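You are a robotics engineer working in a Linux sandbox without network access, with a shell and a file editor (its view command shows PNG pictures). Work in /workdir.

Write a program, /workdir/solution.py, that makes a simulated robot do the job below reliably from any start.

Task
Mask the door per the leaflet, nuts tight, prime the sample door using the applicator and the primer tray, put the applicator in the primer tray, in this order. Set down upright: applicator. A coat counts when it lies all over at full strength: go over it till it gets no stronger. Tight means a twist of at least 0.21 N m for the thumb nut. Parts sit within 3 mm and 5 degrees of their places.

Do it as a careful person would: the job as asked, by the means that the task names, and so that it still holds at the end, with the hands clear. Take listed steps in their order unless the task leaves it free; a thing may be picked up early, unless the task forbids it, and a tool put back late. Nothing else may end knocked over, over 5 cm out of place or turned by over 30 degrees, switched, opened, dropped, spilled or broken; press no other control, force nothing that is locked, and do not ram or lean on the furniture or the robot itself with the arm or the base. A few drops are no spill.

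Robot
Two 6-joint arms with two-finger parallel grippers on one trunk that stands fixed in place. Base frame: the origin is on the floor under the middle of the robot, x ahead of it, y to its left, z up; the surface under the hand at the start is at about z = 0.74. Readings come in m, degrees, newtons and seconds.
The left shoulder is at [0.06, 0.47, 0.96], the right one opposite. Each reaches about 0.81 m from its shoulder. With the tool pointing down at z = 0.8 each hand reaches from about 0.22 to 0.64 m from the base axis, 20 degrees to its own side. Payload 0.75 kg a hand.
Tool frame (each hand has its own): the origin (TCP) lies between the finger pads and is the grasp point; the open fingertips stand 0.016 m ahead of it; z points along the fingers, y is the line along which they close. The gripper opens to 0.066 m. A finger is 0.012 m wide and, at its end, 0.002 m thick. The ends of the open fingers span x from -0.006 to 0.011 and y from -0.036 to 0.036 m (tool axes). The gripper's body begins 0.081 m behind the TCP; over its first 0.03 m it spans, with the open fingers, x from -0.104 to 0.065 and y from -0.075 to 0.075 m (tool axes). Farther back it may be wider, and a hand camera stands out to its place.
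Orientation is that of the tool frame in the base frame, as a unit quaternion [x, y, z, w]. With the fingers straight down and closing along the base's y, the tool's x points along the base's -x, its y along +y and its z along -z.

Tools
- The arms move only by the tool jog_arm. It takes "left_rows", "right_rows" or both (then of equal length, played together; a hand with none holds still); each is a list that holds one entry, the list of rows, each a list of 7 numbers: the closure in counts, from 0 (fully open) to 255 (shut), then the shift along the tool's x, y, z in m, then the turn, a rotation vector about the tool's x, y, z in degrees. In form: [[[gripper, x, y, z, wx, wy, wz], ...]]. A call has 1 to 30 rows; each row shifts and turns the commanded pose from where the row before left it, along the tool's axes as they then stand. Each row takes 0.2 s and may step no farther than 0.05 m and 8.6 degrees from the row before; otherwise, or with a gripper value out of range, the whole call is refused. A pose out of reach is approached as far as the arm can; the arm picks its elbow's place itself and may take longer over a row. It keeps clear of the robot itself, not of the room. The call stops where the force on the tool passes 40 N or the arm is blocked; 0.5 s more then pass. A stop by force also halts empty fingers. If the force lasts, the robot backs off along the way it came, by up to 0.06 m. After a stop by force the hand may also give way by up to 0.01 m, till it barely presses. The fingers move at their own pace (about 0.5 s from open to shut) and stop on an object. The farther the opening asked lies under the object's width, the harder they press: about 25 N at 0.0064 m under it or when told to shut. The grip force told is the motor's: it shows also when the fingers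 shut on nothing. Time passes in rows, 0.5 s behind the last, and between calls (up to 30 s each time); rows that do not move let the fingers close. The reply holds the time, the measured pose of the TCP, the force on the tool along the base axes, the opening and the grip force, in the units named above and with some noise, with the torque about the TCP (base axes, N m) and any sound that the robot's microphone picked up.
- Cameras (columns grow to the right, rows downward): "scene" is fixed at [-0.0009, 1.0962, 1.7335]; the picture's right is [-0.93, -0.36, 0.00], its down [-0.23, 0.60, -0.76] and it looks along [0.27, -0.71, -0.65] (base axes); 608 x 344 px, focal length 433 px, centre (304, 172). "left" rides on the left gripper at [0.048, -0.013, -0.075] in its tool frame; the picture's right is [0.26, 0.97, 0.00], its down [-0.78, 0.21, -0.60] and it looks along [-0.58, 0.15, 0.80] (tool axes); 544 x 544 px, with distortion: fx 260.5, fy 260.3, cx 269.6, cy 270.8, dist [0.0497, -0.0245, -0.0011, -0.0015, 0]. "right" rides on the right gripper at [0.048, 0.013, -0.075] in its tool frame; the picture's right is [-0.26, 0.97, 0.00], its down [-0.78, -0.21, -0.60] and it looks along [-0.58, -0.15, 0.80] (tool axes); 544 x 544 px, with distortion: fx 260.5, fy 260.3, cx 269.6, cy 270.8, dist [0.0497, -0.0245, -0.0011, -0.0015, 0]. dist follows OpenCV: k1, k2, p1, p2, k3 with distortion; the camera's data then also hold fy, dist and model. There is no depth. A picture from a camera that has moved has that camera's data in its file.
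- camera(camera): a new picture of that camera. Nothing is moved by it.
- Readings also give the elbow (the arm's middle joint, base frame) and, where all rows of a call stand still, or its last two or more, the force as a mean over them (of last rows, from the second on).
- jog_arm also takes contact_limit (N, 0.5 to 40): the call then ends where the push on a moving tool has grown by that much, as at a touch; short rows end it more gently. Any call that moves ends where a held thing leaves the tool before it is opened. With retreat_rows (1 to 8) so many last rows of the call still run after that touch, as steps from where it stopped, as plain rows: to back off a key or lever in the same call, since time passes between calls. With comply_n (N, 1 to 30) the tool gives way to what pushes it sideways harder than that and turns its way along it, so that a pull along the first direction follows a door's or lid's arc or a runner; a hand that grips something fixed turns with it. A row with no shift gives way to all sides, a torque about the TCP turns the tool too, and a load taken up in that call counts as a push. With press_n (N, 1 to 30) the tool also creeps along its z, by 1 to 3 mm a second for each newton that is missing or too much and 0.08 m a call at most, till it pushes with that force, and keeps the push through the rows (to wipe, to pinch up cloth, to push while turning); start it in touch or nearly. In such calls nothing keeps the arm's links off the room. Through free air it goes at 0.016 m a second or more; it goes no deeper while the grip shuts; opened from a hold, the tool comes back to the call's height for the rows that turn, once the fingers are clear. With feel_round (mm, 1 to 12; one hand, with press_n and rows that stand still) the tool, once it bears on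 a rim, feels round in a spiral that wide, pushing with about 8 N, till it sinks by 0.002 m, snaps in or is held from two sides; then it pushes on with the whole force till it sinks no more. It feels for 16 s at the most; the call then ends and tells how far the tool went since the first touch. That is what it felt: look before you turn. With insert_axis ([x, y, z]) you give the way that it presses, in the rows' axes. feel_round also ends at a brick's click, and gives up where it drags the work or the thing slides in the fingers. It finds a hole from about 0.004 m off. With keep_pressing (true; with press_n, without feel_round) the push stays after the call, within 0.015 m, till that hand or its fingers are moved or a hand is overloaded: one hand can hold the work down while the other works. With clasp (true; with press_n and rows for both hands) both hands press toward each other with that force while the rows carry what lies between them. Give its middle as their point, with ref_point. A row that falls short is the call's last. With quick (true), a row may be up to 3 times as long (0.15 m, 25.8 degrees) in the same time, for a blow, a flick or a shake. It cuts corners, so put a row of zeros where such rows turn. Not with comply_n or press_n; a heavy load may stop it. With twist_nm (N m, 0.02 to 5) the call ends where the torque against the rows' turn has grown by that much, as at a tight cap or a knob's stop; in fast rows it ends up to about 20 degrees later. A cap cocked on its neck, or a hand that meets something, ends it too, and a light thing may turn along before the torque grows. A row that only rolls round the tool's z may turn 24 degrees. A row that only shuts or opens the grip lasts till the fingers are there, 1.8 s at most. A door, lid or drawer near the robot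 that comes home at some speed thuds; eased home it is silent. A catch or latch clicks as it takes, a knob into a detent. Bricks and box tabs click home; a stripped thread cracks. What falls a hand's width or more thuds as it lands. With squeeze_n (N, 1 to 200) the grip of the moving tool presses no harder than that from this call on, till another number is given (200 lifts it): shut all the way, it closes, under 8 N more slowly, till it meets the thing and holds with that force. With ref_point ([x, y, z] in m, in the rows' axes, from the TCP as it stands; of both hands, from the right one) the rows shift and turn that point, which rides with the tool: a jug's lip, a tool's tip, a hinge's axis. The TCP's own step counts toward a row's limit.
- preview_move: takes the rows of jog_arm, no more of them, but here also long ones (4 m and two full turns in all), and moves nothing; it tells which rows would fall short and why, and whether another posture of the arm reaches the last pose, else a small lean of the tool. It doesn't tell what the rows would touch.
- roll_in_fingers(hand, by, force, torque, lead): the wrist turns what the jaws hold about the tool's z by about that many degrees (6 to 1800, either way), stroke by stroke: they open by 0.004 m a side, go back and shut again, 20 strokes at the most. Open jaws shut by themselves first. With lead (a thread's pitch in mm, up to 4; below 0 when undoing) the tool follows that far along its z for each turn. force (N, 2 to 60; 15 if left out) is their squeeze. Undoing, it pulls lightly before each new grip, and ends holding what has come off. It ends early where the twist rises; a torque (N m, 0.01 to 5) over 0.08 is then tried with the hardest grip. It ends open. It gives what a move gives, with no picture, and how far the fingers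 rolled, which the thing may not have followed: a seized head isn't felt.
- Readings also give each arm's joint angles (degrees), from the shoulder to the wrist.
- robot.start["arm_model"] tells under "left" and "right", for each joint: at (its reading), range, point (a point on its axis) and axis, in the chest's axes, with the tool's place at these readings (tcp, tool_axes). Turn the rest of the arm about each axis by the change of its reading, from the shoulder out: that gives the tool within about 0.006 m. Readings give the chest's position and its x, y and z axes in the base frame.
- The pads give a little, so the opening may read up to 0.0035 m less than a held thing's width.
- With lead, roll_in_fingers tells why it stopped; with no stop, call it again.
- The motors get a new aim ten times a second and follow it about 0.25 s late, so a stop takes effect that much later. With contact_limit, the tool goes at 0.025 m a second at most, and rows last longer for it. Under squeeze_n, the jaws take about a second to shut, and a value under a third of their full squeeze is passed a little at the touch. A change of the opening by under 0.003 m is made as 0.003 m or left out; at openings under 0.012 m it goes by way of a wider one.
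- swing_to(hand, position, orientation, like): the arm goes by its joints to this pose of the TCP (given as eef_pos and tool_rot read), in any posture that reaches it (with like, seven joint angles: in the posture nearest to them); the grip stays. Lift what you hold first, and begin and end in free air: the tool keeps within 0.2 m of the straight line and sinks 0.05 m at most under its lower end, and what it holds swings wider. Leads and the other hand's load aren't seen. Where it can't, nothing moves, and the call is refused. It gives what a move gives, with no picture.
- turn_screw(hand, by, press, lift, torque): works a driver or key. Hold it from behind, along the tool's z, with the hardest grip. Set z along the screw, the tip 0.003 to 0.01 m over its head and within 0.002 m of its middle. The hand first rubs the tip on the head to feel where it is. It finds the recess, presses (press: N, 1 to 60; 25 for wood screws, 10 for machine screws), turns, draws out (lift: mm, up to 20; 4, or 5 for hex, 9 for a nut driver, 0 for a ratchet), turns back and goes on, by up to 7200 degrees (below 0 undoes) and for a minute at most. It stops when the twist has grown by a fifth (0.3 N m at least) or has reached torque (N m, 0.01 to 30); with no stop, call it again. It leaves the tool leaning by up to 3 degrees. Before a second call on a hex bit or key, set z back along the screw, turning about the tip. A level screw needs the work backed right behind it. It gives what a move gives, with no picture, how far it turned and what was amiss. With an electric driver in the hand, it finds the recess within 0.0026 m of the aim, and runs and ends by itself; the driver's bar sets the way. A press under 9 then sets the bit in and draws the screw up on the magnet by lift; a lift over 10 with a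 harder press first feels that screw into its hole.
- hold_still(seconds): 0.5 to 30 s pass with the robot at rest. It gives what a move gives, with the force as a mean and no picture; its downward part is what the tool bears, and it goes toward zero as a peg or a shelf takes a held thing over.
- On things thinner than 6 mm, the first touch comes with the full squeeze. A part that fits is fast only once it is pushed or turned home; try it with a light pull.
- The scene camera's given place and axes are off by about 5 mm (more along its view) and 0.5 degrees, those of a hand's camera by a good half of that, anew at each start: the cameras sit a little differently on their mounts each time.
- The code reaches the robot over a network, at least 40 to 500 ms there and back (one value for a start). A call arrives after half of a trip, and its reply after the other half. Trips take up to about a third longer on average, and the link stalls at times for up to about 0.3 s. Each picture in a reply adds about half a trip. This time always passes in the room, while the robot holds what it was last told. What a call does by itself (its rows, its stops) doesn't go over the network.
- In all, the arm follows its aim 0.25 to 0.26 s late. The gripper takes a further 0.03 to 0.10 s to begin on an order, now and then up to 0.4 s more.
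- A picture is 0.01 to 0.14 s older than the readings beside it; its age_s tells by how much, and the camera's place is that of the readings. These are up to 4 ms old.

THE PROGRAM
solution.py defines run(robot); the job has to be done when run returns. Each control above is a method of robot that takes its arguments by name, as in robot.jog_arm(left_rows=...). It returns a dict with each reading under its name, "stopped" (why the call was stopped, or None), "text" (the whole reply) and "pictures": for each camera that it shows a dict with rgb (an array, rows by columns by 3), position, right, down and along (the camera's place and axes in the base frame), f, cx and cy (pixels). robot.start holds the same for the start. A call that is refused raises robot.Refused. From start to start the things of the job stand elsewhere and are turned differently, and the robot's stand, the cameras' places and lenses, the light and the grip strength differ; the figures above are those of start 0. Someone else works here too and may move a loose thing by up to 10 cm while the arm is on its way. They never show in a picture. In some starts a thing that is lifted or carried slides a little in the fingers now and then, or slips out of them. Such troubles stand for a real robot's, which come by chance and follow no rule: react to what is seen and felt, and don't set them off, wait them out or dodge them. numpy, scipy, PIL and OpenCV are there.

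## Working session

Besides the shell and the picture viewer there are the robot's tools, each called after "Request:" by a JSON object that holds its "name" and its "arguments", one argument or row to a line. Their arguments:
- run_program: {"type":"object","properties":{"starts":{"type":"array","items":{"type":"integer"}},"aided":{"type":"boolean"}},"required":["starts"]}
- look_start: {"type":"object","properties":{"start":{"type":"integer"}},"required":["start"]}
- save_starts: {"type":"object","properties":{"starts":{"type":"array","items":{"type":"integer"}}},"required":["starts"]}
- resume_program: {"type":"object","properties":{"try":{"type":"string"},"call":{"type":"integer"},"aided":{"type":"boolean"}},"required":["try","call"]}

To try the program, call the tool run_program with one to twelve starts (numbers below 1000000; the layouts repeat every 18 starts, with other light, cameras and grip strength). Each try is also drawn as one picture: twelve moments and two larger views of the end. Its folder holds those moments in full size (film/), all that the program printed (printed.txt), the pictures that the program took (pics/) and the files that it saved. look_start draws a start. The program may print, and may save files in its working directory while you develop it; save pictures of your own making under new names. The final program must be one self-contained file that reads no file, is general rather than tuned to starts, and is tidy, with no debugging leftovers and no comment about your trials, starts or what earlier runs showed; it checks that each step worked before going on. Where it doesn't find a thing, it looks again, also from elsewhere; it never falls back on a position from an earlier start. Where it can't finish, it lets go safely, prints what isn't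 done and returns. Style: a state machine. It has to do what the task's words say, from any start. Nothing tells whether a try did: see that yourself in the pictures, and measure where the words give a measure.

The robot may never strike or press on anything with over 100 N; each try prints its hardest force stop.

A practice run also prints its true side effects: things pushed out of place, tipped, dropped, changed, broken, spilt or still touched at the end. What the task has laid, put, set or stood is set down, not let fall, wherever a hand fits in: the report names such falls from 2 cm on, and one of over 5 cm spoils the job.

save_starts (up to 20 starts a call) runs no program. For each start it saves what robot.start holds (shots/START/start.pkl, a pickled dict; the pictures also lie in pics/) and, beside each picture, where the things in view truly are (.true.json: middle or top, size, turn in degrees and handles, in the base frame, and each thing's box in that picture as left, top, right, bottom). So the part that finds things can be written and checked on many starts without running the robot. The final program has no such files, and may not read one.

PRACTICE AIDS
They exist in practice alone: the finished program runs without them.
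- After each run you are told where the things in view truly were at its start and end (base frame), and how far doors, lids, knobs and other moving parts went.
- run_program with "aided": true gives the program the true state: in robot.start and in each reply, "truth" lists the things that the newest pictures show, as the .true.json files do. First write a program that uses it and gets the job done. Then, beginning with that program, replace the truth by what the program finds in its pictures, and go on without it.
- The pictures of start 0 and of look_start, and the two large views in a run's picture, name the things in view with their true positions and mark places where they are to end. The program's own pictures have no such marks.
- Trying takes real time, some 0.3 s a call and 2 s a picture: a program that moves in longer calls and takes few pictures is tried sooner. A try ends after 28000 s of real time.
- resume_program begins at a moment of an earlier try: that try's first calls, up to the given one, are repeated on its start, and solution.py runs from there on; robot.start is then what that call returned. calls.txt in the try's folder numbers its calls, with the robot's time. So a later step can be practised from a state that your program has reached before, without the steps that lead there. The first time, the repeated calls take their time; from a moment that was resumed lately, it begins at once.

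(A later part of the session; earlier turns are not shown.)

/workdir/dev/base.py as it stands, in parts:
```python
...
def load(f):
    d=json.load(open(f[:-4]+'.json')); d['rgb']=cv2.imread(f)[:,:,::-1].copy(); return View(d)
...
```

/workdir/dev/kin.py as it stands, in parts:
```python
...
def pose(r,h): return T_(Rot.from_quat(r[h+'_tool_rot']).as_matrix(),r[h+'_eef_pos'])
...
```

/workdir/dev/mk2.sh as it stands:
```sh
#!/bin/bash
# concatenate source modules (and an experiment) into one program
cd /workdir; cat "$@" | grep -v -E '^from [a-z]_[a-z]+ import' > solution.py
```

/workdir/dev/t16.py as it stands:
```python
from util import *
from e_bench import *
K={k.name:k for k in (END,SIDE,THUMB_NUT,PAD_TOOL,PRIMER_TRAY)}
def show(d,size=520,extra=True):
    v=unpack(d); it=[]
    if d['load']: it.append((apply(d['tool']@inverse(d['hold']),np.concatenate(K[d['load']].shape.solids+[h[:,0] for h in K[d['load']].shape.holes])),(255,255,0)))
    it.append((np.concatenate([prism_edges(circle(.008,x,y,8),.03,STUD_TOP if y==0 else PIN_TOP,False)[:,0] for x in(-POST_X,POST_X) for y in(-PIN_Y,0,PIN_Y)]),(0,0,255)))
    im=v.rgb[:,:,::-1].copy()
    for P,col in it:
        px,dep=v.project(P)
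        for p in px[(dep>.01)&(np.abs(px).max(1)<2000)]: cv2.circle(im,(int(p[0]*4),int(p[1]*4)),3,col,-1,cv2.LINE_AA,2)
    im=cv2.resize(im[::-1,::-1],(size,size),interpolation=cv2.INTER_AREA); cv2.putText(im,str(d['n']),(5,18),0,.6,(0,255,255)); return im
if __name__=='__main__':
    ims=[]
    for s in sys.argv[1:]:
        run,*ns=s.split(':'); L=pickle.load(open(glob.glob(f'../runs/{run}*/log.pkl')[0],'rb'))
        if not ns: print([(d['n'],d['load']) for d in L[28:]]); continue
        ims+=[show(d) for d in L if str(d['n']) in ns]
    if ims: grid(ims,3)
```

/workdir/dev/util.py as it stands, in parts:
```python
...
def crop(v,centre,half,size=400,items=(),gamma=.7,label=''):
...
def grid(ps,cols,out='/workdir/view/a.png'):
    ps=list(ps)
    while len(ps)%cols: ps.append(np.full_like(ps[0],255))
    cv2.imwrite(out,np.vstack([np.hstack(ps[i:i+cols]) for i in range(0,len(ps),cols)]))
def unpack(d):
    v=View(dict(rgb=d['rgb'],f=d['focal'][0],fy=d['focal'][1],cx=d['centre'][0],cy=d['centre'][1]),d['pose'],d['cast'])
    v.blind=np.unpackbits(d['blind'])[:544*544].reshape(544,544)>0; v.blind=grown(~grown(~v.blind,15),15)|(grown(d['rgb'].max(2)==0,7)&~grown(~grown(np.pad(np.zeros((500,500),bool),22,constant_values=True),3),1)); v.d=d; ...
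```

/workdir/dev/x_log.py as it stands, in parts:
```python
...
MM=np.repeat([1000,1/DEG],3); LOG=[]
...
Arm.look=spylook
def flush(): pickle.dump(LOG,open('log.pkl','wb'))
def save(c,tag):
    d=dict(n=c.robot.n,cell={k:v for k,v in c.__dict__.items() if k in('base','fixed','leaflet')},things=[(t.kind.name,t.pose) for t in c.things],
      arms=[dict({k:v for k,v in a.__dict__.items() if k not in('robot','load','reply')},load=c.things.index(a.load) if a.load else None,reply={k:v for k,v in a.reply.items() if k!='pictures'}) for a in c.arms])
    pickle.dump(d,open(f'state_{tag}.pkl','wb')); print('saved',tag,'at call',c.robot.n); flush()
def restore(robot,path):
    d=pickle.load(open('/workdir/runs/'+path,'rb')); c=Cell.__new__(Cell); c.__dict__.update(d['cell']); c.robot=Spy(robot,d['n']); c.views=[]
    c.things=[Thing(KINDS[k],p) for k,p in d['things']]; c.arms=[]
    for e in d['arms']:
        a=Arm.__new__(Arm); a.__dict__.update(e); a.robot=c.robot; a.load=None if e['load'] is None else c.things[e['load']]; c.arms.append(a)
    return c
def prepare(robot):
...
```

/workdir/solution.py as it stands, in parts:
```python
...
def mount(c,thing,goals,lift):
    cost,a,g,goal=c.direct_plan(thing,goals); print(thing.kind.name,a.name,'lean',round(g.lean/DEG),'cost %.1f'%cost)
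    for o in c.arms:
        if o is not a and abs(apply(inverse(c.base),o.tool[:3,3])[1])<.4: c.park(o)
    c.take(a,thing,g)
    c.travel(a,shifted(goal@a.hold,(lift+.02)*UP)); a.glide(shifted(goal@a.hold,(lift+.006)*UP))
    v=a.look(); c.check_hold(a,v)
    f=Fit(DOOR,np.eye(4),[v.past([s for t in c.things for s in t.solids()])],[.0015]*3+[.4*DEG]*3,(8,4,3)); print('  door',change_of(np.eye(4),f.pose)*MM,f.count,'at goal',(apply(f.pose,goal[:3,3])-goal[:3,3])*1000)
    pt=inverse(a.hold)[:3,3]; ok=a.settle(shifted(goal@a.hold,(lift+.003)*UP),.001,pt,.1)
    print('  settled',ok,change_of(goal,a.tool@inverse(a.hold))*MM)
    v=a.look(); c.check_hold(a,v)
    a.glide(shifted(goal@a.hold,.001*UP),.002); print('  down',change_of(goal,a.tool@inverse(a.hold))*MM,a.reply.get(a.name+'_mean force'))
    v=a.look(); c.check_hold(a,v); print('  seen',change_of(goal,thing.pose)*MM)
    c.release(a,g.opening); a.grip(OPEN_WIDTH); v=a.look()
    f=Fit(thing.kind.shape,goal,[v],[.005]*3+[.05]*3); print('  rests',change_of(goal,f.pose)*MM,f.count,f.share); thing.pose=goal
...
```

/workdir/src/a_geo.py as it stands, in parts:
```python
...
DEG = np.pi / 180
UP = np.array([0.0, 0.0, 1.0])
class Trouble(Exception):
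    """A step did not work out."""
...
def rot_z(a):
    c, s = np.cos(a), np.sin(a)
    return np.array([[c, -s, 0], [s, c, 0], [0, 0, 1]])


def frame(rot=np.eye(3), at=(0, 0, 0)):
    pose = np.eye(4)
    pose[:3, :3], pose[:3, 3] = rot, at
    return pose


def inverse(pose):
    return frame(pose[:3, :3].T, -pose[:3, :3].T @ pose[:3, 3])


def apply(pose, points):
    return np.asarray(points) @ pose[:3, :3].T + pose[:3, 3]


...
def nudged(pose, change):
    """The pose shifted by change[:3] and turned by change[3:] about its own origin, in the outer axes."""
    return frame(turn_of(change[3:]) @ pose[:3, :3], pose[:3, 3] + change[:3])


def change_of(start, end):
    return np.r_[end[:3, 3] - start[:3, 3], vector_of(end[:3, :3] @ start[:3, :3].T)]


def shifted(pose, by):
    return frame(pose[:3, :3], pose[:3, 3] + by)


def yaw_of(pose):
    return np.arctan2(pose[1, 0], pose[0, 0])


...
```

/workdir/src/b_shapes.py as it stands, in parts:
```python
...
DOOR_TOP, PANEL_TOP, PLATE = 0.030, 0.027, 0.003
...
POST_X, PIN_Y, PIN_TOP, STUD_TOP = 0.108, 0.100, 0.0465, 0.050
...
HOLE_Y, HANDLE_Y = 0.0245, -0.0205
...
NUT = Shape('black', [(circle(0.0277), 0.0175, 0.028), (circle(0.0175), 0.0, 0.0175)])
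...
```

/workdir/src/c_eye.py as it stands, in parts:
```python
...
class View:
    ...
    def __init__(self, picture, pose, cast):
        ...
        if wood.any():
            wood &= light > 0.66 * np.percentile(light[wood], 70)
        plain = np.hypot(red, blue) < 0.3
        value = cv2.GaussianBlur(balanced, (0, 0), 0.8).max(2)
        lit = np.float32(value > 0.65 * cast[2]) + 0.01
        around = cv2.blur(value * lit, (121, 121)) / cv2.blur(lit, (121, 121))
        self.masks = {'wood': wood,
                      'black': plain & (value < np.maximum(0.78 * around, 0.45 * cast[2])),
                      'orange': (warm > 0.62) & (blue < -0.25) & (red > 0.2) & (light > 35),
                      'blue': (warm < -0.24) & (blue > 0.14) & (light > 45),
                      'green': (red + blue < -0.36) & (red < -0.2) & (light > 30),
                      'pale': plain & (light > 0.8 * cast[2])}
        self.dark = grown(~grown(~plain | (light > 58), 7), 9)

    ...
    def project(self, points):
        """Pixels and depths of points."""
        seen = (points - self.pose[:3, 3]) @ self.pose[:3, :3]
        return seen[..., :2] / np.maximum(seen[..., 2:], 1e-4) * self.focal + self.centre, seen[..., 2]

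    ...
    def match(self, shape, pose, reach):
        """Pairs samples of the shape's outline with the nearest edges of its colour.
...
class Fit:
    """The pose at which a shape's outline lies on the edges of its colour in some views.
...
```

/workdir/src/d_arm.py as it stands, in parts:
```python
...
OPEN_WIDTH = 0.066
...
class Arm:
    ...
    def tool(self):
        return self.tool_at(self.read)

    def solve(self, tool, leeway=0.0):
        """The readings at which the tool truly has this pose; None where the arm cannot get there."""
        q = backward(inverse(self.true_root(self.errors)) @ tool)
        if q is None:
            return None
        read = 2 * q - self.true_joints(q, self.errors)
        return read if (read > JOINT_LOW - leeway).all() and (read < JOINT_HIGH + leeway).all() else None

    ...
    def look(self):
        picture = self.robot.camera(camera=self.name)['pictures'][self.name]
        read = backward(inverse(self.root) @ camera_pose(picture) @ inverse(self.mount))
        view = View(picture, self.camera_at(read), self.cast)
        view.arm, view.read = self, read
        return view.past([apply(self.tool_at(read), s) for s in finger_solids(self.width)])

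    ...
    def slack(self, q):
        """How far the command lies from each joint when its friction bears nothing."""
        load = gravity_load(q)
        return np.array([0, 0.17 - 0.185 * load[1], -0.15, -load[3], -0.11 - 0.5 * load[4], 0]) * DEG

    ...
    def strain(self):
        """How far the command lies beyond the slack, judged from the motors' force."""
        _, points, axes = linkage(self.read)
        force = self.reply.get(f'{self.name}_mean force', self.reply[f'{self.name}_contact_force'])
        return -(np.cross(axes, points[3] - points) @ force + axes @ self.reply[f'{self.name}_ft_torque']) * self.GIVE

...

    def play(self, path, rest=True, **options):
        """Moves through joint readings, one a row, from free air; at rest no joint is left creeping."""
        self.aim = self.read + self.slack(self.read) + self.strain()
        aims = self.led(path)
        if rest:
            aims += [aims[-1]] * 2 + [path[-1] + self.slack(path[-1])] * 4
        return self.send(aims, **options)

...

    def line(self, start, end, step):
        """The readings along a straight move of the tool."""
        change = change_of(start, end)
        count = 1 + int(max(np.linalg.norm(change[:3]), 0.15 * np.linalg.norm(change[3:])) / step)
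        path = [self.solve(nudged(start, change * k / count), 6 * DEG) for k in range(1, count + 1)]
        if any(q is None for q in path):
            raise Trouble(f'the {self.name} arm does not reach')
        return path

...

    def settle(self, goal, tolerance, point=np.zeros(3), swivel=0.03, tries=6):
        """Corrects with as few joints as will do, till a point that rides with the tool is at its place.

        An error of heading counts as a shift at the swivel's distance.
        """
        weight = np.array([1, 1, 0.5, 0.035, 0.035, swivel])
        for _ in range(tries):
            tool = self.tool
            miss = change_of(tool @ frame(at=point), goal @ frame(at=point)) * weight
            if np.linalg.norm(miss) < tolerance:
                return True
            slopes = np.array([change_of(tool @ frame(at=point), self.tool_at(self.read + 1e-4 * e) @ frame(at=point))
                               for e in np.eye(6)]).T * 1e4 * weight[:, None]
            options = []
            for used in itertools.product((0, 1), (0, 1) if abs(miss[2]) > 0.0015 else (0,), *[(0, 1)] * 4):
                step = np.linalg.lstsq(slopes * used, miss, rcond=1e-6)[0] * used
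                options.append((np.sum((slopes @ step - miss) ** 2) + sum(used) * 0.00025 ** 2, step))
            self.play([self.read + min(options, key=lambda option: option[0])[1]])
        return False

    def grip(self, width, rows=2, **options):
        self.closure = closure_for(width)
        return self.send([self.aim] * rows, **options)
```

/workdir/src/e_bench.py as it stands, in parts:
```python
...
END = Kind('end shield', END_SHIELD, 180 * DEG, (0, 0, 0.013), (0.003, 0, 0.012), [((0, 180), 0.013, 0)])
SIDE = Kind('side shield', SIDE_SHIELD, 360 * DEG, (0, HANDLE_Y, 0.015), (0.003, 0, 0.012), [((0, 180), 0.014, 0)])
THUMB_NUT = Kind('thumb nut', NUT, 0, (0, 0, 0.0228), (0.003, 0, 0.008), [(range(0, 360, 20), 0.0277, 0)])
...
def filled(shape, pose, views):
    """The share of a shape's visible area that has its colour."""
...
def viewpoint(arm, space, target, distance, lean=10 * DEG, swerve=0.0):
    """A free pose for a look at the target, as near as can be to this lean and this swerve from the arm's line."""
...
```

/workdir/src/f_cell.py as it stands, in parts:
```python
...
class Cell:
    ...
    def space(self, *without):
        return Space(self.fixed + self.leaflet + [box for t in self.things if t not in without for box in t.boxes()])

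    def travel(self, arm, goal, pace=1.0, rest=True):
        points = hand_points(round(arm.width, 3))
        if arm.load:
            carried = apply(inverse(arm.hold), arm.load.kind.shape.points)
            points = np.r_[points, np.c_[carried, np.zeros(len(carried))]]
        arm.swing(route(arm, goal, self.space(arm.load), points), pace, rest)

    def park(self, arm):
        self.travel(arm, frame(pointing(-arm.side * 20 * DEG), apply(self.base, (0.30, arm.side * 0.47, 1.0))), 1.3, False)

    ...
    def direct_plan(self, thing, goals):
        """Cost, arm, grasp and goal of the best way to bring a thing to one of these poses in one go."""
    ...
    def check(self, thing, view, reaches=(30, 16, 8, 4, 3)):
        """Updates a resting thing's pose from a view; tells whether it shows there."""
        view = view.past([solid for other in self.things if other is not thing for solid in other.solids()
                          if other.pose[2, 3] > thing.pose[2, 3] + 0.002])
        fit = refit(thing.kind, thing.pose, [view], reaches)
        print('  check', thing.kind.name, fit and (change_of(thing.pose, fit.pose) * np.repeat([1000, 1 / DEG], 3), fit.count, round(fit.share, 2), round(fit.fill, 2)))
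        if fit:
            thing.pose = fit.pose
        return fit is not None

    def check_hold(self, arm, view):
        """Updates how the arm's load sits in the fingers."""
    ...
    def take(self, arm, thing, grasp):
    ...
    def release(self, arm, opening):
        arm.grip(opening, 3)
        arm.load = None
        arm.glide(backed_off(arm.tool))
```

View /workdir/view/a.png

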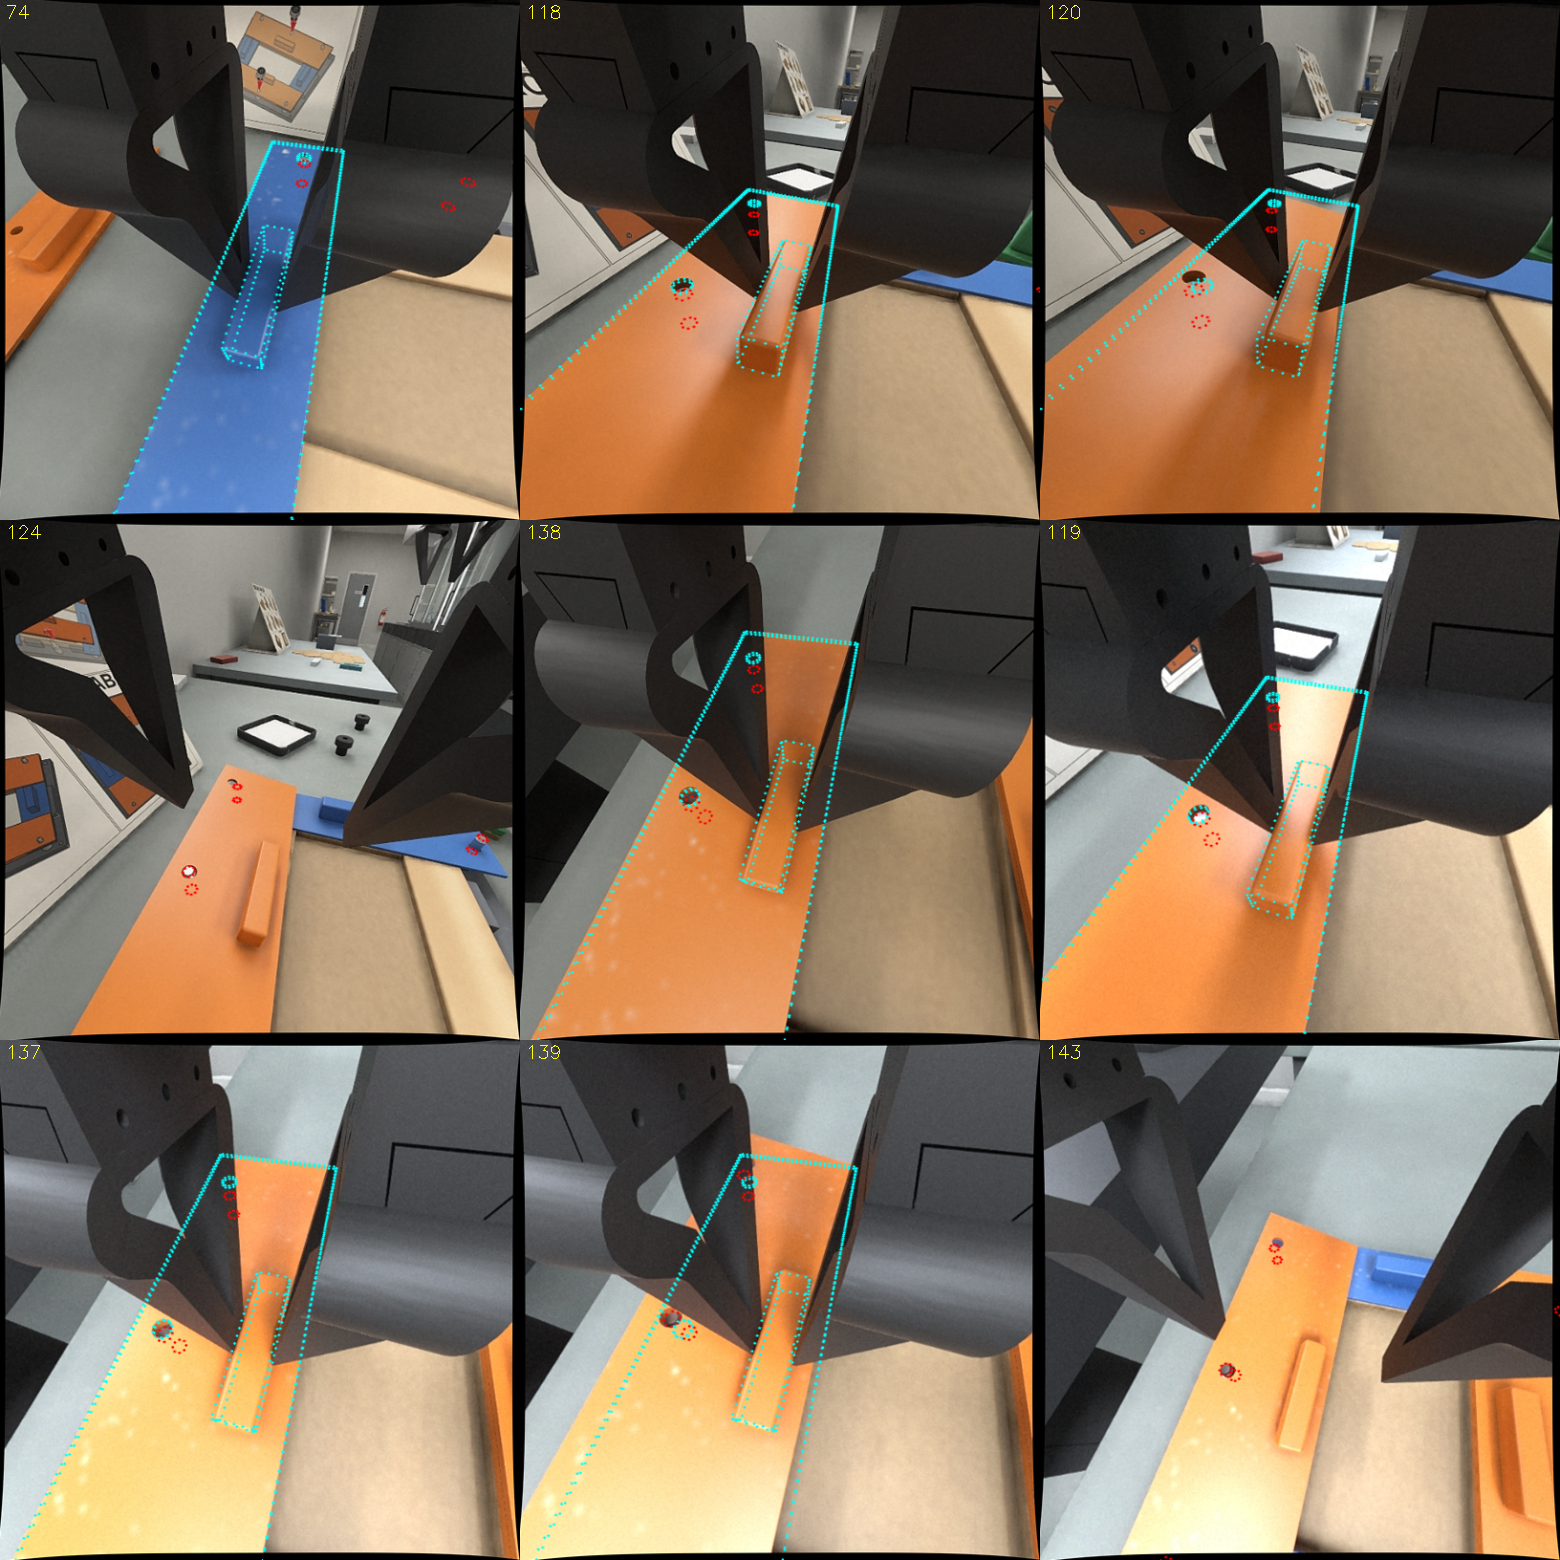

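```bash
cd /workdir/dev; cat > t17.py <<'E'
from util import *
for run in ('011_start15','011_start16'):
  L=pickle.load(open(f'../runs/{run}/log.pkl','rb'))
  for d in L[8:14]+L[28:]:
    if d['arm']!='left': continue
    v=unpack(d); out=[]
    for p in ((0,0,.027),(0,.03,.027),(-.16,.1,0),(.16,.15,0),(-.15,.3,0)):
        px,dep=v.project(np.array(p)); 
        if dep>0 and (px>20).all() and (px<520).all() and not v.blind[int(px[1]),int(px[0])]: out.append(str(np.median(v.rgb[int(px[1])-4:int(px[1])+5,int(px[0])-4:int(px[0])+5].reshape(-1,3),0).astype(int)))
        else: out.append('      -      ')
    print(d['n'],d['load'],'mean %.0f'%v.rgb.mean(),'lin %.3f'%((v.rgb/255.)**2.2).mean(),*out)
  print(d['cast'])
E
python t17.py
```

```text
20 None mean 153 lin 0.422 [248 218 178] [249 218 179] [182 193 195] [175 186 188]       -      
22 None mean 164 lin 0.484 [254 233 194] [255 232 192]       -       [177 188 189]       -      
24 None mean 128 lin 0.311 [242 216 184] [242 216 182] [178 189 191]       -       [253 167 102]
26 None mean 144 lin 0.382       -       [233 209 178]       -       [178 189 190]       -      
28 None mean 143 lin 0.375       -             -             -             -             -      
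30 None mean 130 lin 0.309       -             -             -             -       [254 168 108]
63 None mean 135 lin 0.338       -             -             -       [167 178 179]       -      
65 None mean 108 lin 0.229       -             -             -             -             -      
69 end shield mean 104 lin 0.226       -             -             -             -             -      
72 end shield mean 121 lin 0.300 [251 225 192] [251 226 192]       -       [182 195 198]       -      
78 end shield mean 112 lin 0.255 [231 207 177] [233 209 178]       -       [169 179 181]       -      
80 end shield mean 124 lin 0.315       -       [255 233 199]       -       [187 199 200]       -      
84 None mean 150 lin 0.415 [250 224 190] [252 226 190]       -       [179 190 191]       -      
108 None mean 145 lin 0.380       -             -             -             -             -      
110 None mean 123 lin 0.296       -             -             -             -             -      
113 side shield mean 120 lin 0.291       -             -             -             -             -      
117 side shield mean 121 lin 0.316 [236 207 173] [228 200 166]       -             -             -      
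119 side shield mean 111 lin 0.267 [212 187 156] [206 181 149]       -             -             -      
121 side shield mean 116 lin 0.288 [223 197 163] [212 188 155]       -             -             -      
125 None mean 146 lin 0.409 [228 201 168] [219 194 161]       -             -             -      
127 None mean 136 lin 0.336       -             -             -             -             -      
129 None mean 122 lin 0.292       -             -             -             -             -      
132 side shield mean 123 lin 0.304       -             -             -             -             -      
136 side shield mean 126 lin 0.302 [219 193 157]       -             -             -       [158 169 170]
137 side shield mean 130 lin 0.320 [225 198 163]       -             -             -       [163 174 176]
139 side shield mean 128 lin 0.311 [218 191 157]       -             -             -       [157 168 168]
143 None mean 135 lin 0.351 [245 215 177]       -       [155 165 167]       -       [159 170 172]
[ -0.048   0.009 185.302]
20 None mean 109 lin 0.218 [174 147 112] [172 146 111]       -       [104  99  92]       -      
22 None mean 112 lin 0.223 [189 161 126] [187 159 124] [132 137 131] [123 126 119]       -      
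24 None mean 97 lin 0.173 [194 166 133] [194 167 133] [152 156 151]       -       [130 135 129]
26 None mean 105 lin 0.201 [184 159 128] [185 160 128]       -       [135 138 132]       -      
28 None mean 104 lin 0.191       -             -             -             -             -      
30 None mean 85 lin 0.130       -             -             -             -       [126 129 124]
62 None mean 100 lin 0.184       -             -             -       [126 130 123]       -      
64 None mean 91 lin 0.163       -             -             -             -             -      
69 end shield mean 89 lin 0.163       -             -             -             -             -      
72 end shield mean 90 lin 0.159 [192 166 134] [189 163 130]       -       [127 132 130]       -      
74 end shield mean 98 lin 0.188 [208 179 144] [204 177 141]       -       [139 144 138]       -      
76 end shield mean 92 lin 0.164       -       [192 167 133]       -       [130 133 127]       -      
80 None mean 106 lin 0.203 [189 163 130] [187 162 128]       -       [127 131 124]       -      
106 None mean 109 lin 0.209       -             -             -             -             -      
108 None mean 86 lin 0.140       -             -             -             -             -      
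112 side shield mean 83 lin 0.135       -             -             -             -             -      
116 side shield mean 91 lin 0.178 [189 161 125] [185 159 123]       -             -             -      
118 side shield mean 91 lin 0.179 [190 161 126] [186 159 123]       -             -             -      
120 side shield mean 86 lin 0.156 [177 150 117] [173 148 114]       -             -             -      
124 None mean 110 lin 0.233 [195 166 131] [196 167 131]       -             -             -      
126 None mean 108 lin 0.213       -             -             -             -             -      
128 None mean 91 lin 0.159       -             -             -             -             -      
131 side shield mean 85 lin 0.139       -             -             -             -             -      
135 side shield mean 97 lin 0.187 [176 150 113] [183 155 118]       -             -       [119 123 117]
138 side shield mean 89 lin 0.156 [164 138 104] [170 143 108]       -             -       [108 111 106]
140 side shield mean 96 lin 0.178 [171 145 109]       -             -             -       [116 120 113]
144 None mean 106 lin 0.219 [202 171 132]       -       [121 124 118]       -       [128 133 126]
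[ -0.013  -0.045 139.571]
```

```bash
cd /workdir; python - <<'E'
p='src/c_eye.py'; s=open(p).read()
s=s.replace("""'orange': (warm > 0.62) & (blue < -0.25) & (red > 0.2) & (light > 35),""","""'orange': (blue < -0.25) & ((warm > 0.62) & (red > 0.2) & (light > 35) | (self.rgb[..., 0] > 240)),""")
open(p,'w').write(s)
p='src/d_arm.py'; s=open(p).read()
s=s.replace('''    def play(self, path, rest=True, **options):
        """Moves through joint readings, one a row, from free air; at rest no joint is left creeping."""
        self.aim = self.read + self.slack(self.read) + self.strain()
''','''    def play(self, path, rest=True, free=True, **options):
        """Moves through joint readings, one a row; at rest no joint is left creeping.

        Only in free air does the motors' force tell where the command stands.
        """
        if free:
            self.aim = self.read + self.slack(self.read) + self.strain()
''')
a=s.index("    def line("); b=s.index("    def settle(")
s=s[:a]+'''    def trace(self, poses, **options):
        """Moves the tool through these poses, one a row."""
        path = [self.solve(pose, 6 * DEG) for pose in poses]
        if any(q is None for q in path):
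            raise Trouble(f'the {self.name} arm does not reach')
        return self.play(path, **options)

    def glide(self, end, step=0.006, **options):
        return self.trace(line(self.tool, end, step), **options)

'''+s[b:]
open(p,'w').write(s)
p='src/a_geo.py'; s=open(p).read()
s=s.replace('''def yaw_of''','''def line(start, end, step):
    """Poses along a straight move, a step apart."""
    change = change_of(start, end)
    count = 1 + int(max(np.linalg.norm(change[:3]), 0.15 * np.linalg.norm(change[3:])) / step)
    return [nudged(start, change * k / count) for k in range(1, count + 1)]


def spiral(radii, depths, turns):
    """Shifts that wind round the upright, eight to a turn, from the first radius and depth to the last."""
    part = np.linspace(0, 1, round(8 * turns))
    radius, angle = np.interp(part, (0, 1), radii), 2 * np.pi * turns * part
    return np.c_[radius * np.cos(angle), radius * np.sin(angle), -np.interp(part, (0, 1), depths)]


def yaw_of''')
open(p,'w').write(s)
E
cat > dev/x6.py <<'E'
from x_log import *
def mount(c,thing,goals,lift):
    cost,a,g,goal=c.direct_plan(thing,goals); print(thing.kind.name,a.name,'lean',round(g.lean/DEG),'cost %.1f'%cost)
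    for o in c.arms:
        if o is not a and abs(apply(inverse(c.base),o.tool[:3,3])[1])<.4: c.park(o)
    c.take(a,thing,g)
    c.travel(a,shifted(goal@a.hold,(lift+.02)*UP),rest=False)
    holes=np.array([h[:,0].mean(0) for h in thing.kind.shape.holes])
    def off(): return apply(thing.pose,holes)-apply(goal,holes)
    for k in range(4):
        a.glide(shifted(goal@a.hold,(lift+.004)*UP)); c.check_hold(a,a.look())
        pt=inverse(a.hold)[:3,3]; top=shifted(goal@a.hold,lift*UP); ok=a.settle(shifted(top,.003*UP),.001,pt,.1,4)
        print('  settled',ok,change_of(goal,a.tool@inverse(a.hold))*MM)
        a.trace([shifted(top,s) for s in [*np.outer([.001,-.001,-.003],UP),*spiral((.0007,.003),(.003,.006),2.5),-.006*UP]])
        f=c.check_hold(a,a.look()); print('  probe',(off()-lift*UP).ravel()*1000,a.reply.get(a.name+'_mean force'))
        if f.share>.35 and off()[:,2].max()<lift-.002:
            a.trace([shifted(top,s) for s in [*spiral((.001,.001),(.006,lift),1.5),-lift*UP]],free=False)
            f=c.check_hold(a,a.look()); print('  down',off().ravel()*1000,a.reply.get(a.name+'_mean force'))
            if f.share>.35 and off()[:,2].max()<.005: break
        a.glide(shifted(a.tool,(top[2,3]+.008-a.tool[2,3])*UP),free=False)
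    c.release(a,g.opening); a.grip(OPEN_WIDTH); v=a.look()
    f=Fit(thing.kind.shape,goal,[v],[.005]*3+[.05]*3); print('  rests',change_of(goal,f.pose)*MM,f.count,f.share); thing.pose=goal
def run(robot):
    c=prepare(robot); save(c,'a')
    try:
        for t in [t for t in c.things if t.kind is END]:
            mount(c,t,[frame(rot_z(k*np.pi),(0,np.sign(t.pose[1,3])*PIN_Y,DOOR_TOP)) for k in(0,1)],PIN_TOP-DOOR_TOP)
        save(c,'b')
        for t,k in zip([t for t in c.things if t.kind is SIDE],(1,-1)):
            mount(c,t,[frame(rot_z(-k*np.pi/2),(k*(POST_X-HOLE_Y),0,DOOR_TOP))],STUD_TOP-DOOR_TOP-PLATE)
        for a in c.arms: c.park(a)
        save(c,'c')
    finally: flush()
E
python - <<'E'
p='/workdir/dev/x_log.py'; s=open(p).read()
s=s.replace("def flush()","""import builtins
_OUT=open('out.txt','w')
def print(*a): builtins.print(*[round(float(x),3) if isinstance(x,(float,np.floating)) else x for x in a],file=_OUT,flush=True)
def flush()""")
open(p,'w').write(s)
p='/workdir/src/f_cell.py'; s=open(p).read()
s=s.replace("fit and (change_of(thing.pose, fit.pose) * np.repeat([1000, 1 / DEG], 3), fit.count, round(fit.share, 2), round(fit.fill, 2)))","*((change_of(thing.pose, fit.pose) * np.repeat([1000, 1 / DEG], 3), fit.count, fit.share, fit.fill) if fit else ['gone']))")
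open(p,'w').write(s)
E
dev/mk2.sh src/[a-f]_*.py dev/x_log.py dev/x6.py; python -c "import solution"; rm out.txt
```

```text
(no output)
```

Request:
{"name": "run_program", "arguments": {
  "starts": [16,15]
}}

```text
start 16: the program crashed; ended at 168 s after 64 calls; force stops 0; side effects: mask end1 is still touched; picture: runs/012_start16/film.png
truly, at the start (base frame, m): end shield middle [0.378, 0.206, 0.75], turned 97.0 degrees; side shield middle [0.426, 0.313, 0.751], turned 4.0 degrees; end shield middle [0.425, -0.162, 0.75], turned -84.0 degrees; side shield middle [0.392, 0.498, 0.751], turned 47.0 degrees; thumb nut middle [0.388, -0.273, 0.754], turned 26.0 degrees; thumb nut middle [0.348, -0.398, 0.754], turned 168.0 degrees; applicator middle [0.24, -0.157, 0.769], turned -26.0 degrees; sample door middle [0.395, 0.03, 0.761], turned -90.0 degrees; primer tray middle [0.499, -0.288, 0.749], turned -117.0 degrees; mask tray top [0.499, -0.288, 0.744], turned -117.0 degrees
truly, at the end (base frame, m): end shield middle [0.378, 0.206, 0.75], turned 97.0 degrees; side shield middle [0.426, 0.313, 0.751], turned 4.0 degrees; end shield middle [0.412, -0.184, 0.75], turned -83.0 degrees; side shield middle [0.392, 0.498, 0.751], turned 47.0 degrees; thumb nut middle [0.348, -0.398, 0.754], turned 168.0 degrees; applicator middle [0.24, -0.157, 0.769], turned -26.0 degrees; sample door middle [0.395, 0.03, 0.761], turned -90.0 degrees; primer tray middle [0.499, -0.288, 0.749], turned -117.0 degrees; mask tray top [0.499, -0.288, 0.744], turned -117.0 degrees; leaflet middle [0.694, 0.044, 0.873], turned -96.0 degrees
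Traceback (most recent call last):
  File "solution.py", line 1114, in run
    mount(c,t,[frame(rot_z(k*np.pi),(0,np.sign(t.pose[1,3])*PIN_Y,DOOR_TOP)) for k in(0,1)],PIN_TOP-DOOR_TOP)
    ~~~~~^^^^^^^^^^^^^^^^^^^^^^^^^^^^^^^^^^^^^^^^^^^^^^^^^^^^^^^^^^^^^^^^^^^^^^^^^^^^^^^^^^^^^^^^^^^^^^^^^^^^
  File "solution.py", line 1093, in mount
    c.take(a,thing,g)
    ~~~~~~^^^^^^^^^^^
  File "solution.py", line 1039, in take
    raise Trouble(f'the {thing.kind.name} is gone')
<run_path>.Trouble: the end shield is gone

start 15: the program ran to its end; ended at 356 s after 155 calls; force stops 0; side effects: none; picture: runs/012_start15/film.png
truly, at the start (base frame, m): end shield middle [0.401, 0.278, 0.75], turned -89.0 degrees; side shield middle [0.366, 0.363, 0.751], turned -2.0 degrees; end shield middle [0.424, -0.202, 0.75], turned 2.0 degrees; side shield middle [0.455, 0.532, 0.751], turned 21.0 degrees; thumb nut middle [0.32, -0.265, 0.754], turned -144.0 degrees; thumb nut middle [0.344, -0.195, 0.754], turned -19.0 degrees; applicator middle [0.32, -0.406, 0.769], turned 94.0 degrees; sample door middle [0.395, 0.08, 0.761], turned -90.0 degrees; primer tray middle [0.552, -0.225, 0.749], turned 170.0 degrees; mask tray top [0.552, -0.225, 0.744], turned 170.0 degrees
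truly, at the end (base frame, m): end shield middle [0.395, 0.18, 0.781], turned -90.0 degrees; side shield middle [0.312, 0.08, 0.781], turned 90.0 degrees; end shield middle [0.396, -0.019, 0.781], turned 90.0 degrees; side shield middle [0.478, 0.081, 0.781], turned -90.0 degrees; thumb nut middle [0.32, -0.265, 0.754], turned -144.0 degrees; thumb nut middle [0.344, -0.195, 0.754], turned -19.0 degrees; applicator middle [0.32, -0.406, 0.769], turned 94.0 degrees; sample door middle [0.395, 0.08, 0.761], turned -90.0 degrees; primer tray middle [0.552, -0.225, 0.749], turned 170.0 degrees; mask tray top [0.552, -0.225, 0.744], turned 170.0 degrees
```

```bash
cd /workdir; ls runs/012_start16; grep -v -E "check|width|grasp" runs/012_start1*/out.txt | cut -d: -f2-
```

```text
calls.txt
film
film.png
log.pkl
out.txt
pics
printed.txt
solution.py
state_a.pkl
[True, True, True, True, False]
saved a at call 61
end shield right lean -10 cost 0.6
  hold [ 0.01  0.77 -0.09 -0.01  0.15 -0.06] 58 0.97
  hold [ 0.02  0.03 -0.1  -0.   -0.31  0.01] 57 0.97
  settled True [-0.71  0.05 19.77 -0.01  0.24 -0.31]
  hold [-0.    0.01  0.01  0.   -0.03 -0.02] 58 0.89
  probe [-1.5  -0.19 -9.9  -1.5   0.02 -9.36] [-6.55, -10.34, -1.52]
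  hold [-0.    0.01  0.01 -0.01 -0.07  0.07] 58 0.92
  down [-0.47  0.41  0.63 -0.47  0.88  1.46] [0.44, 0.67, 0.53]
  rests [ 0.64  0.61  0.58  0.01  0.19 -0.03] 145 0.924
end shield left lean -3 cost 0.4
  hold [-0.11  1.07  0.2  -0.06  0.01  0.02] 57 0.98
  hold [ 0.04 -0.01 -0.05 -0.02  0.01  0.02] 57 0.98
  settled True [ 0.51 -0.37 19.3  -0.15 -0.35 -0.04]
  hold [ 0.04  0.05 -0.01  0.01 -0.09  0.1 ] 57 0.98
  probe [ 0.05  0.96 -4.36  0.05  0.69 -5.55] [-6.18, 5.48, -1.47]
  hold [-0.05  0.01 -0.1   0.03  0.07 -0.02] 57 0.84
  down [ 1.09 -0.41  1.25  1.09 -0.6   0.02] [0.77, 0.22, -0.96]
  rests [ 0.44 -0.32  0.43  0.05  0.14 -0.04] 142 0.922
saved b at call 107
side shield left lean 4 cost 0.6
  hold [ 0.93 -0.2   0.05  0.02  0.15  0.06] 52 0.88
  hold [ 0.02  0.43 -1.19 -0.72 -0.01 -0.05] 41 0.72
  settled True [-0.57  0.21 20.88 -0.55 -0.04  0.2 ]
  hold [-0.11 -0.11  0.37 -0.03 -0.07  0.25] 43 0.77
  probe [ 0.12  0.86 -7.02 -0.35  0.86 -6.97 -0.83  0.86 -6.93] [2.83, -2.09, -0.03]
  hold [-0.01 -0.08  0.64 -0.26  0.15 -0.04] 44 0.76
  down [-0.05  0.68  1.02 -0.25  0.68  1.03 -0.44  0.68  1.05] [4.16, -2.16, 2.66]
  rests [-0.54  0.92  1.29 -0.21 -1.05 -0.1 ] 105 0.633
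side shield left lean -10 cost 0.5
  hold [-0.18  0.83  0.08 -0.04 -0.1  -0.04] 61 0.92
  hold [-0.17  0.33 -0.73 -0.84  0.12 -0.38] 61 0.92
  settled False [-0.69  0.43 20.19  0.49 -0.06  0.07]
  hold [ 0.53 -0.09  0.25  0.   -0.13 -0.26] 61 0.97
  probe [ 0.94 -0.81 -7.08  0.68 -0.81 -6.93  0.42 -0.81 -6.78] [-0.64, -0.21, -0.57]
  hold [-0.42  0.05 -0.07 -0.07  0.03  0.03] 59 0.92
  down [ 1.07 -0.53  1.45  0.72 -0.53  1.3   0.36 -0.53  1.14] [-0.62, 1.72, 4.71]
  rests [ 0.82 -0.45  1.36 -0.12  0.53  0.05] 159 0.924
saved c at call 155
[True, True, True, True, True]
saved a at call 60
end shield right lean 4 cost 0.5
```

```bash
cd /workdir; cat runs/012_start16/out.txt; tail -5 runs/012_start16/calls.txt | cut -c1-200; cd dev; python t16.py 012_start16:62:64 012_start15:119:120:121:122:123
```

```text
[True, True, True, True, True]
saved a at call 60
end shield right lean 4 cost 0.5
  check end shield [ 0.41 -0.16 -0.28 -0.13  0.07  0.01] 150 0.987 0.999
  check end shield gone
60 145.2 s jog_arm
61 162.5 s jog_arm
62 162.9 s camera
63 167.7 s jog_arm
64 168.1 s camera
```

View /workdir/view/a.png

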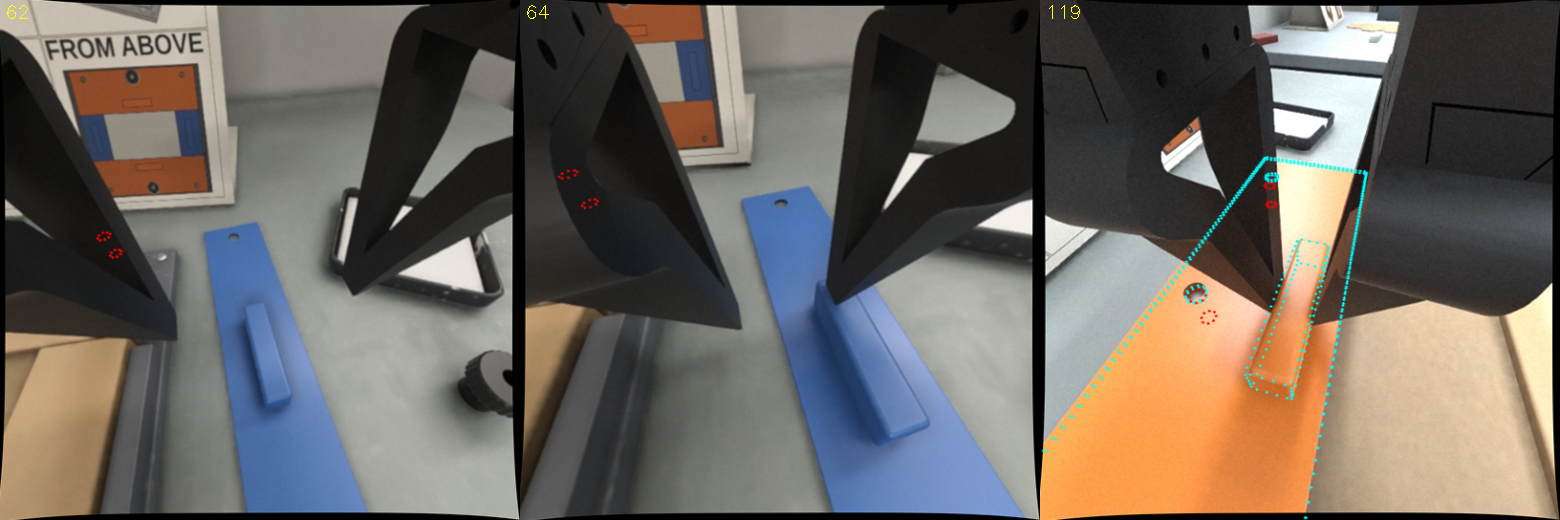

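```bash
cd /workdir; cat > dev/x7.py <<'E'
from x_log import *
def nut(r,near):
    t=[t for t in r.get('truth',[]) if t['name']=='thumb nut']
    if t: t=min(t,key=lambda t:np.linalg.norm(np.subtract(t['centre'],near))); return t['centre'],t['yaw'],t['tilt']
def run(robot):
    c=restore(robot,'012_start15/state_c.pkl'); L,R=c.arms; stud=np.array([-POST_X,0,.036]); sb=apply(inverse(c.base),stud)
    def tell(tag):
        r=c.robot.camera(camera='left'); print(tag,nut(r,sb))
    try:
        t=[t for t in c.things if t.kind is THUMB_NUT][0]
        cost,a,g,goal=c.direct_plan(t,[frame(rot_z(y*DEG),stud) for y in range(0,360,20)]); print(a.name,g.lean/DEG,cost)
        c.take(a,t,g)
        c.travel(L,viewpoint(L,c.space(),stud+.02*UP,.2,45*DEG,-30*DEG))
        lift=STUD_TOP-.036; c.travel(a,shifted(goal@a.hold,(lift+.02)*UP),rest=False)
        a.glide(shifted(goal@a.hold,(lift+.005)*UP)); c.check_hold(a,a.look())
        pt=inverse(a.hold)[:3,3]; top=shifted(goal@a.hold,lift*UP); ok=a.settle(shifted(top,.003*UP),.001,pt,.02,4)
        print('  settled',ok,change_of(goal,a.tool@inverse(a.hold))*MM); a.look(); L.look(); tell('hover'); save(c,'h')
        a.trace([shifted(top,s) for s in [*np.outer([.001,-.001,-.003],UP),*spiral((.0007,.003),(.003,.006),2.5),-.006*UP]])
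        c.check_hold(a,a.look()); print('  probe',change_of(goal,t.pose)*MM,a.reply.get(a.name+'_mean force')); L.look(); tell('probe')
        a.trace([shifted(top,s) for s in [*spiral((.001,.001),(.006,.014),1.5),-.014*UP]],free=False)
        c.check_hold(a,a.look()); print('  down',change_of(goal,t.pose)*MM,a.reply.get(a.name+'_mean force')); L.look(); tell('down'); save(c,'d')
        a.grip(g.opening,3); tell('open'); c.release(a,g.opening); a.look(); L.look(); tell('free'); a.closure=0; c.park(a); save(c,'e')
    finally: flush()
E
dev/mk2.sh src/[a-f]_*.py dev/x_log.py dev/x7.py
```

```text
(no output)
```

Request:
{"name": "resume_program", "arguments": {
  "try": "012_start15",
  "call": 155,
  "aided": true
}}

```text
start 15: the program crashed; ended at 371 s after 5 calls; force stops 0; side effects: none; picture: runs/013_start15/film.png
truly, at the start (base frame, m): end shield middle [0.401, 0.278, 0.75], turned -89.0 degrees; side shield middle [0.366, 0.363, 0.751], turned -2.0 degrees; end shield middle [0.424, -0.202, 0.75], turned 2.0 degrees; side shield middle [0.455, 0.532, 0.751], turned 21.0 degrees; thumb nut middle [0.32, -0.265, 0.754], turned -144.0 degrees; thumb nut middle [0.344, -0.195, 0.754], turned -19.0 degrees; applicator middle [0.32, -0.406, 0.769], turned 94.0 degrees; sample door middle [0.395, 0.08, 0.761], turned -90.0 degrees; primer tray middle [0.552, -0.225, 0.749], turned 170.0 degrees; mask tray top [0.552, -0.225, 0.744], turned 170.0 degrees
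truly, at the end (base frame, m): end shield middle [0.395, 0.18, 0.781], turned -90.0 degrees; side shield middle [0.312, 0.08, 0.781], turned 90.0 degrees; end shield middle [0.396, -0.019, 0.781], turned 90.0 degrees; side shield middle [0.478, 0.081, 0.781], turned -90.0 degrees; thumb nut middle [0.32, -0.265, 0.754], turned -144.0 degrees; thumb nut middle [0.344, -0.195, 0.754], turned -19.0 degrees; applicator middle [0.32, -0.406, 0.769], turned 94.0 degrees; sample door middle [0.395, 0.08, 0.761], turned -90.0 degrees; primer tray middle [0.552, -0.225, 0.749], turned 170.0 degrees; leaflet middle [0.735, -0.009, 0.873], turned -90.0 degrees
Traceback (most recent call last):
  File "solution.py", line 1099, in run
    c.take(a,t,g)
    ~~~~~~^^^^^^^
  File "solution.py", line 1039, in take
    raise Trouble(f'the {thing.kind.name} is gone')
<run_path>.Trouble: the thumb nut is gone
```

```bash
cd /workdir; d=$(ls -d runs/* | tail -1); echo $d; cat $d/out.txt
```

```text
runs/013_start15
right 18.0 0.598
  check thumb nut [-0.22 -0.5   0.72 -0.13 -0.01  0.  ] 27 0.844 0.717
  check thumb nut gone
```

```bash
cd /workdir/dev; cat > t18.py <<'E'
from util import *
from e_bench import *
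L=pickle.load(open('../runs/013_start15/log.pkl','rb')); ims=[]; P=frame(at=(.344-.395,-.195-.08,0))
S=pickle.load(open('../runs/012_start15/state_c.pkl','rb')); P=[p for k,p in S['things'] if k=='thumb nut'][0]
for d in L:
    v=unpack(d); f=Fit(NUT,P,[v],[.02,.02,.001,.005,.005,1e-4]); m=v.match(NUT,f.pose,3); print(f.count,f.share,filled(NUT,f.pose,[v]),change_of(P,f.pose)*1000)
    ims.append(crop(v,P[:3,3]+.02*UP,.05,520,[(m[1],(0,0,255))],1)); v.rgb=np.dstack([v.masks['black'],v.masks['black'],v.blind]).astype(np.uint8)*255; ims.append(crop(v,P[:3,3]+.02*UP,.05,520))
grid(ims,2)
E
python t18.py
```

```text
27 0.84375 0.7172795571372084 [-0.225 -0.5    0.724 -2.338 -0.198  0.   ]
27 0.7941176470588235 0.6152333273735026 [-0.544 -0.659  1.153 -3.311 -0.06   0.   ]
```

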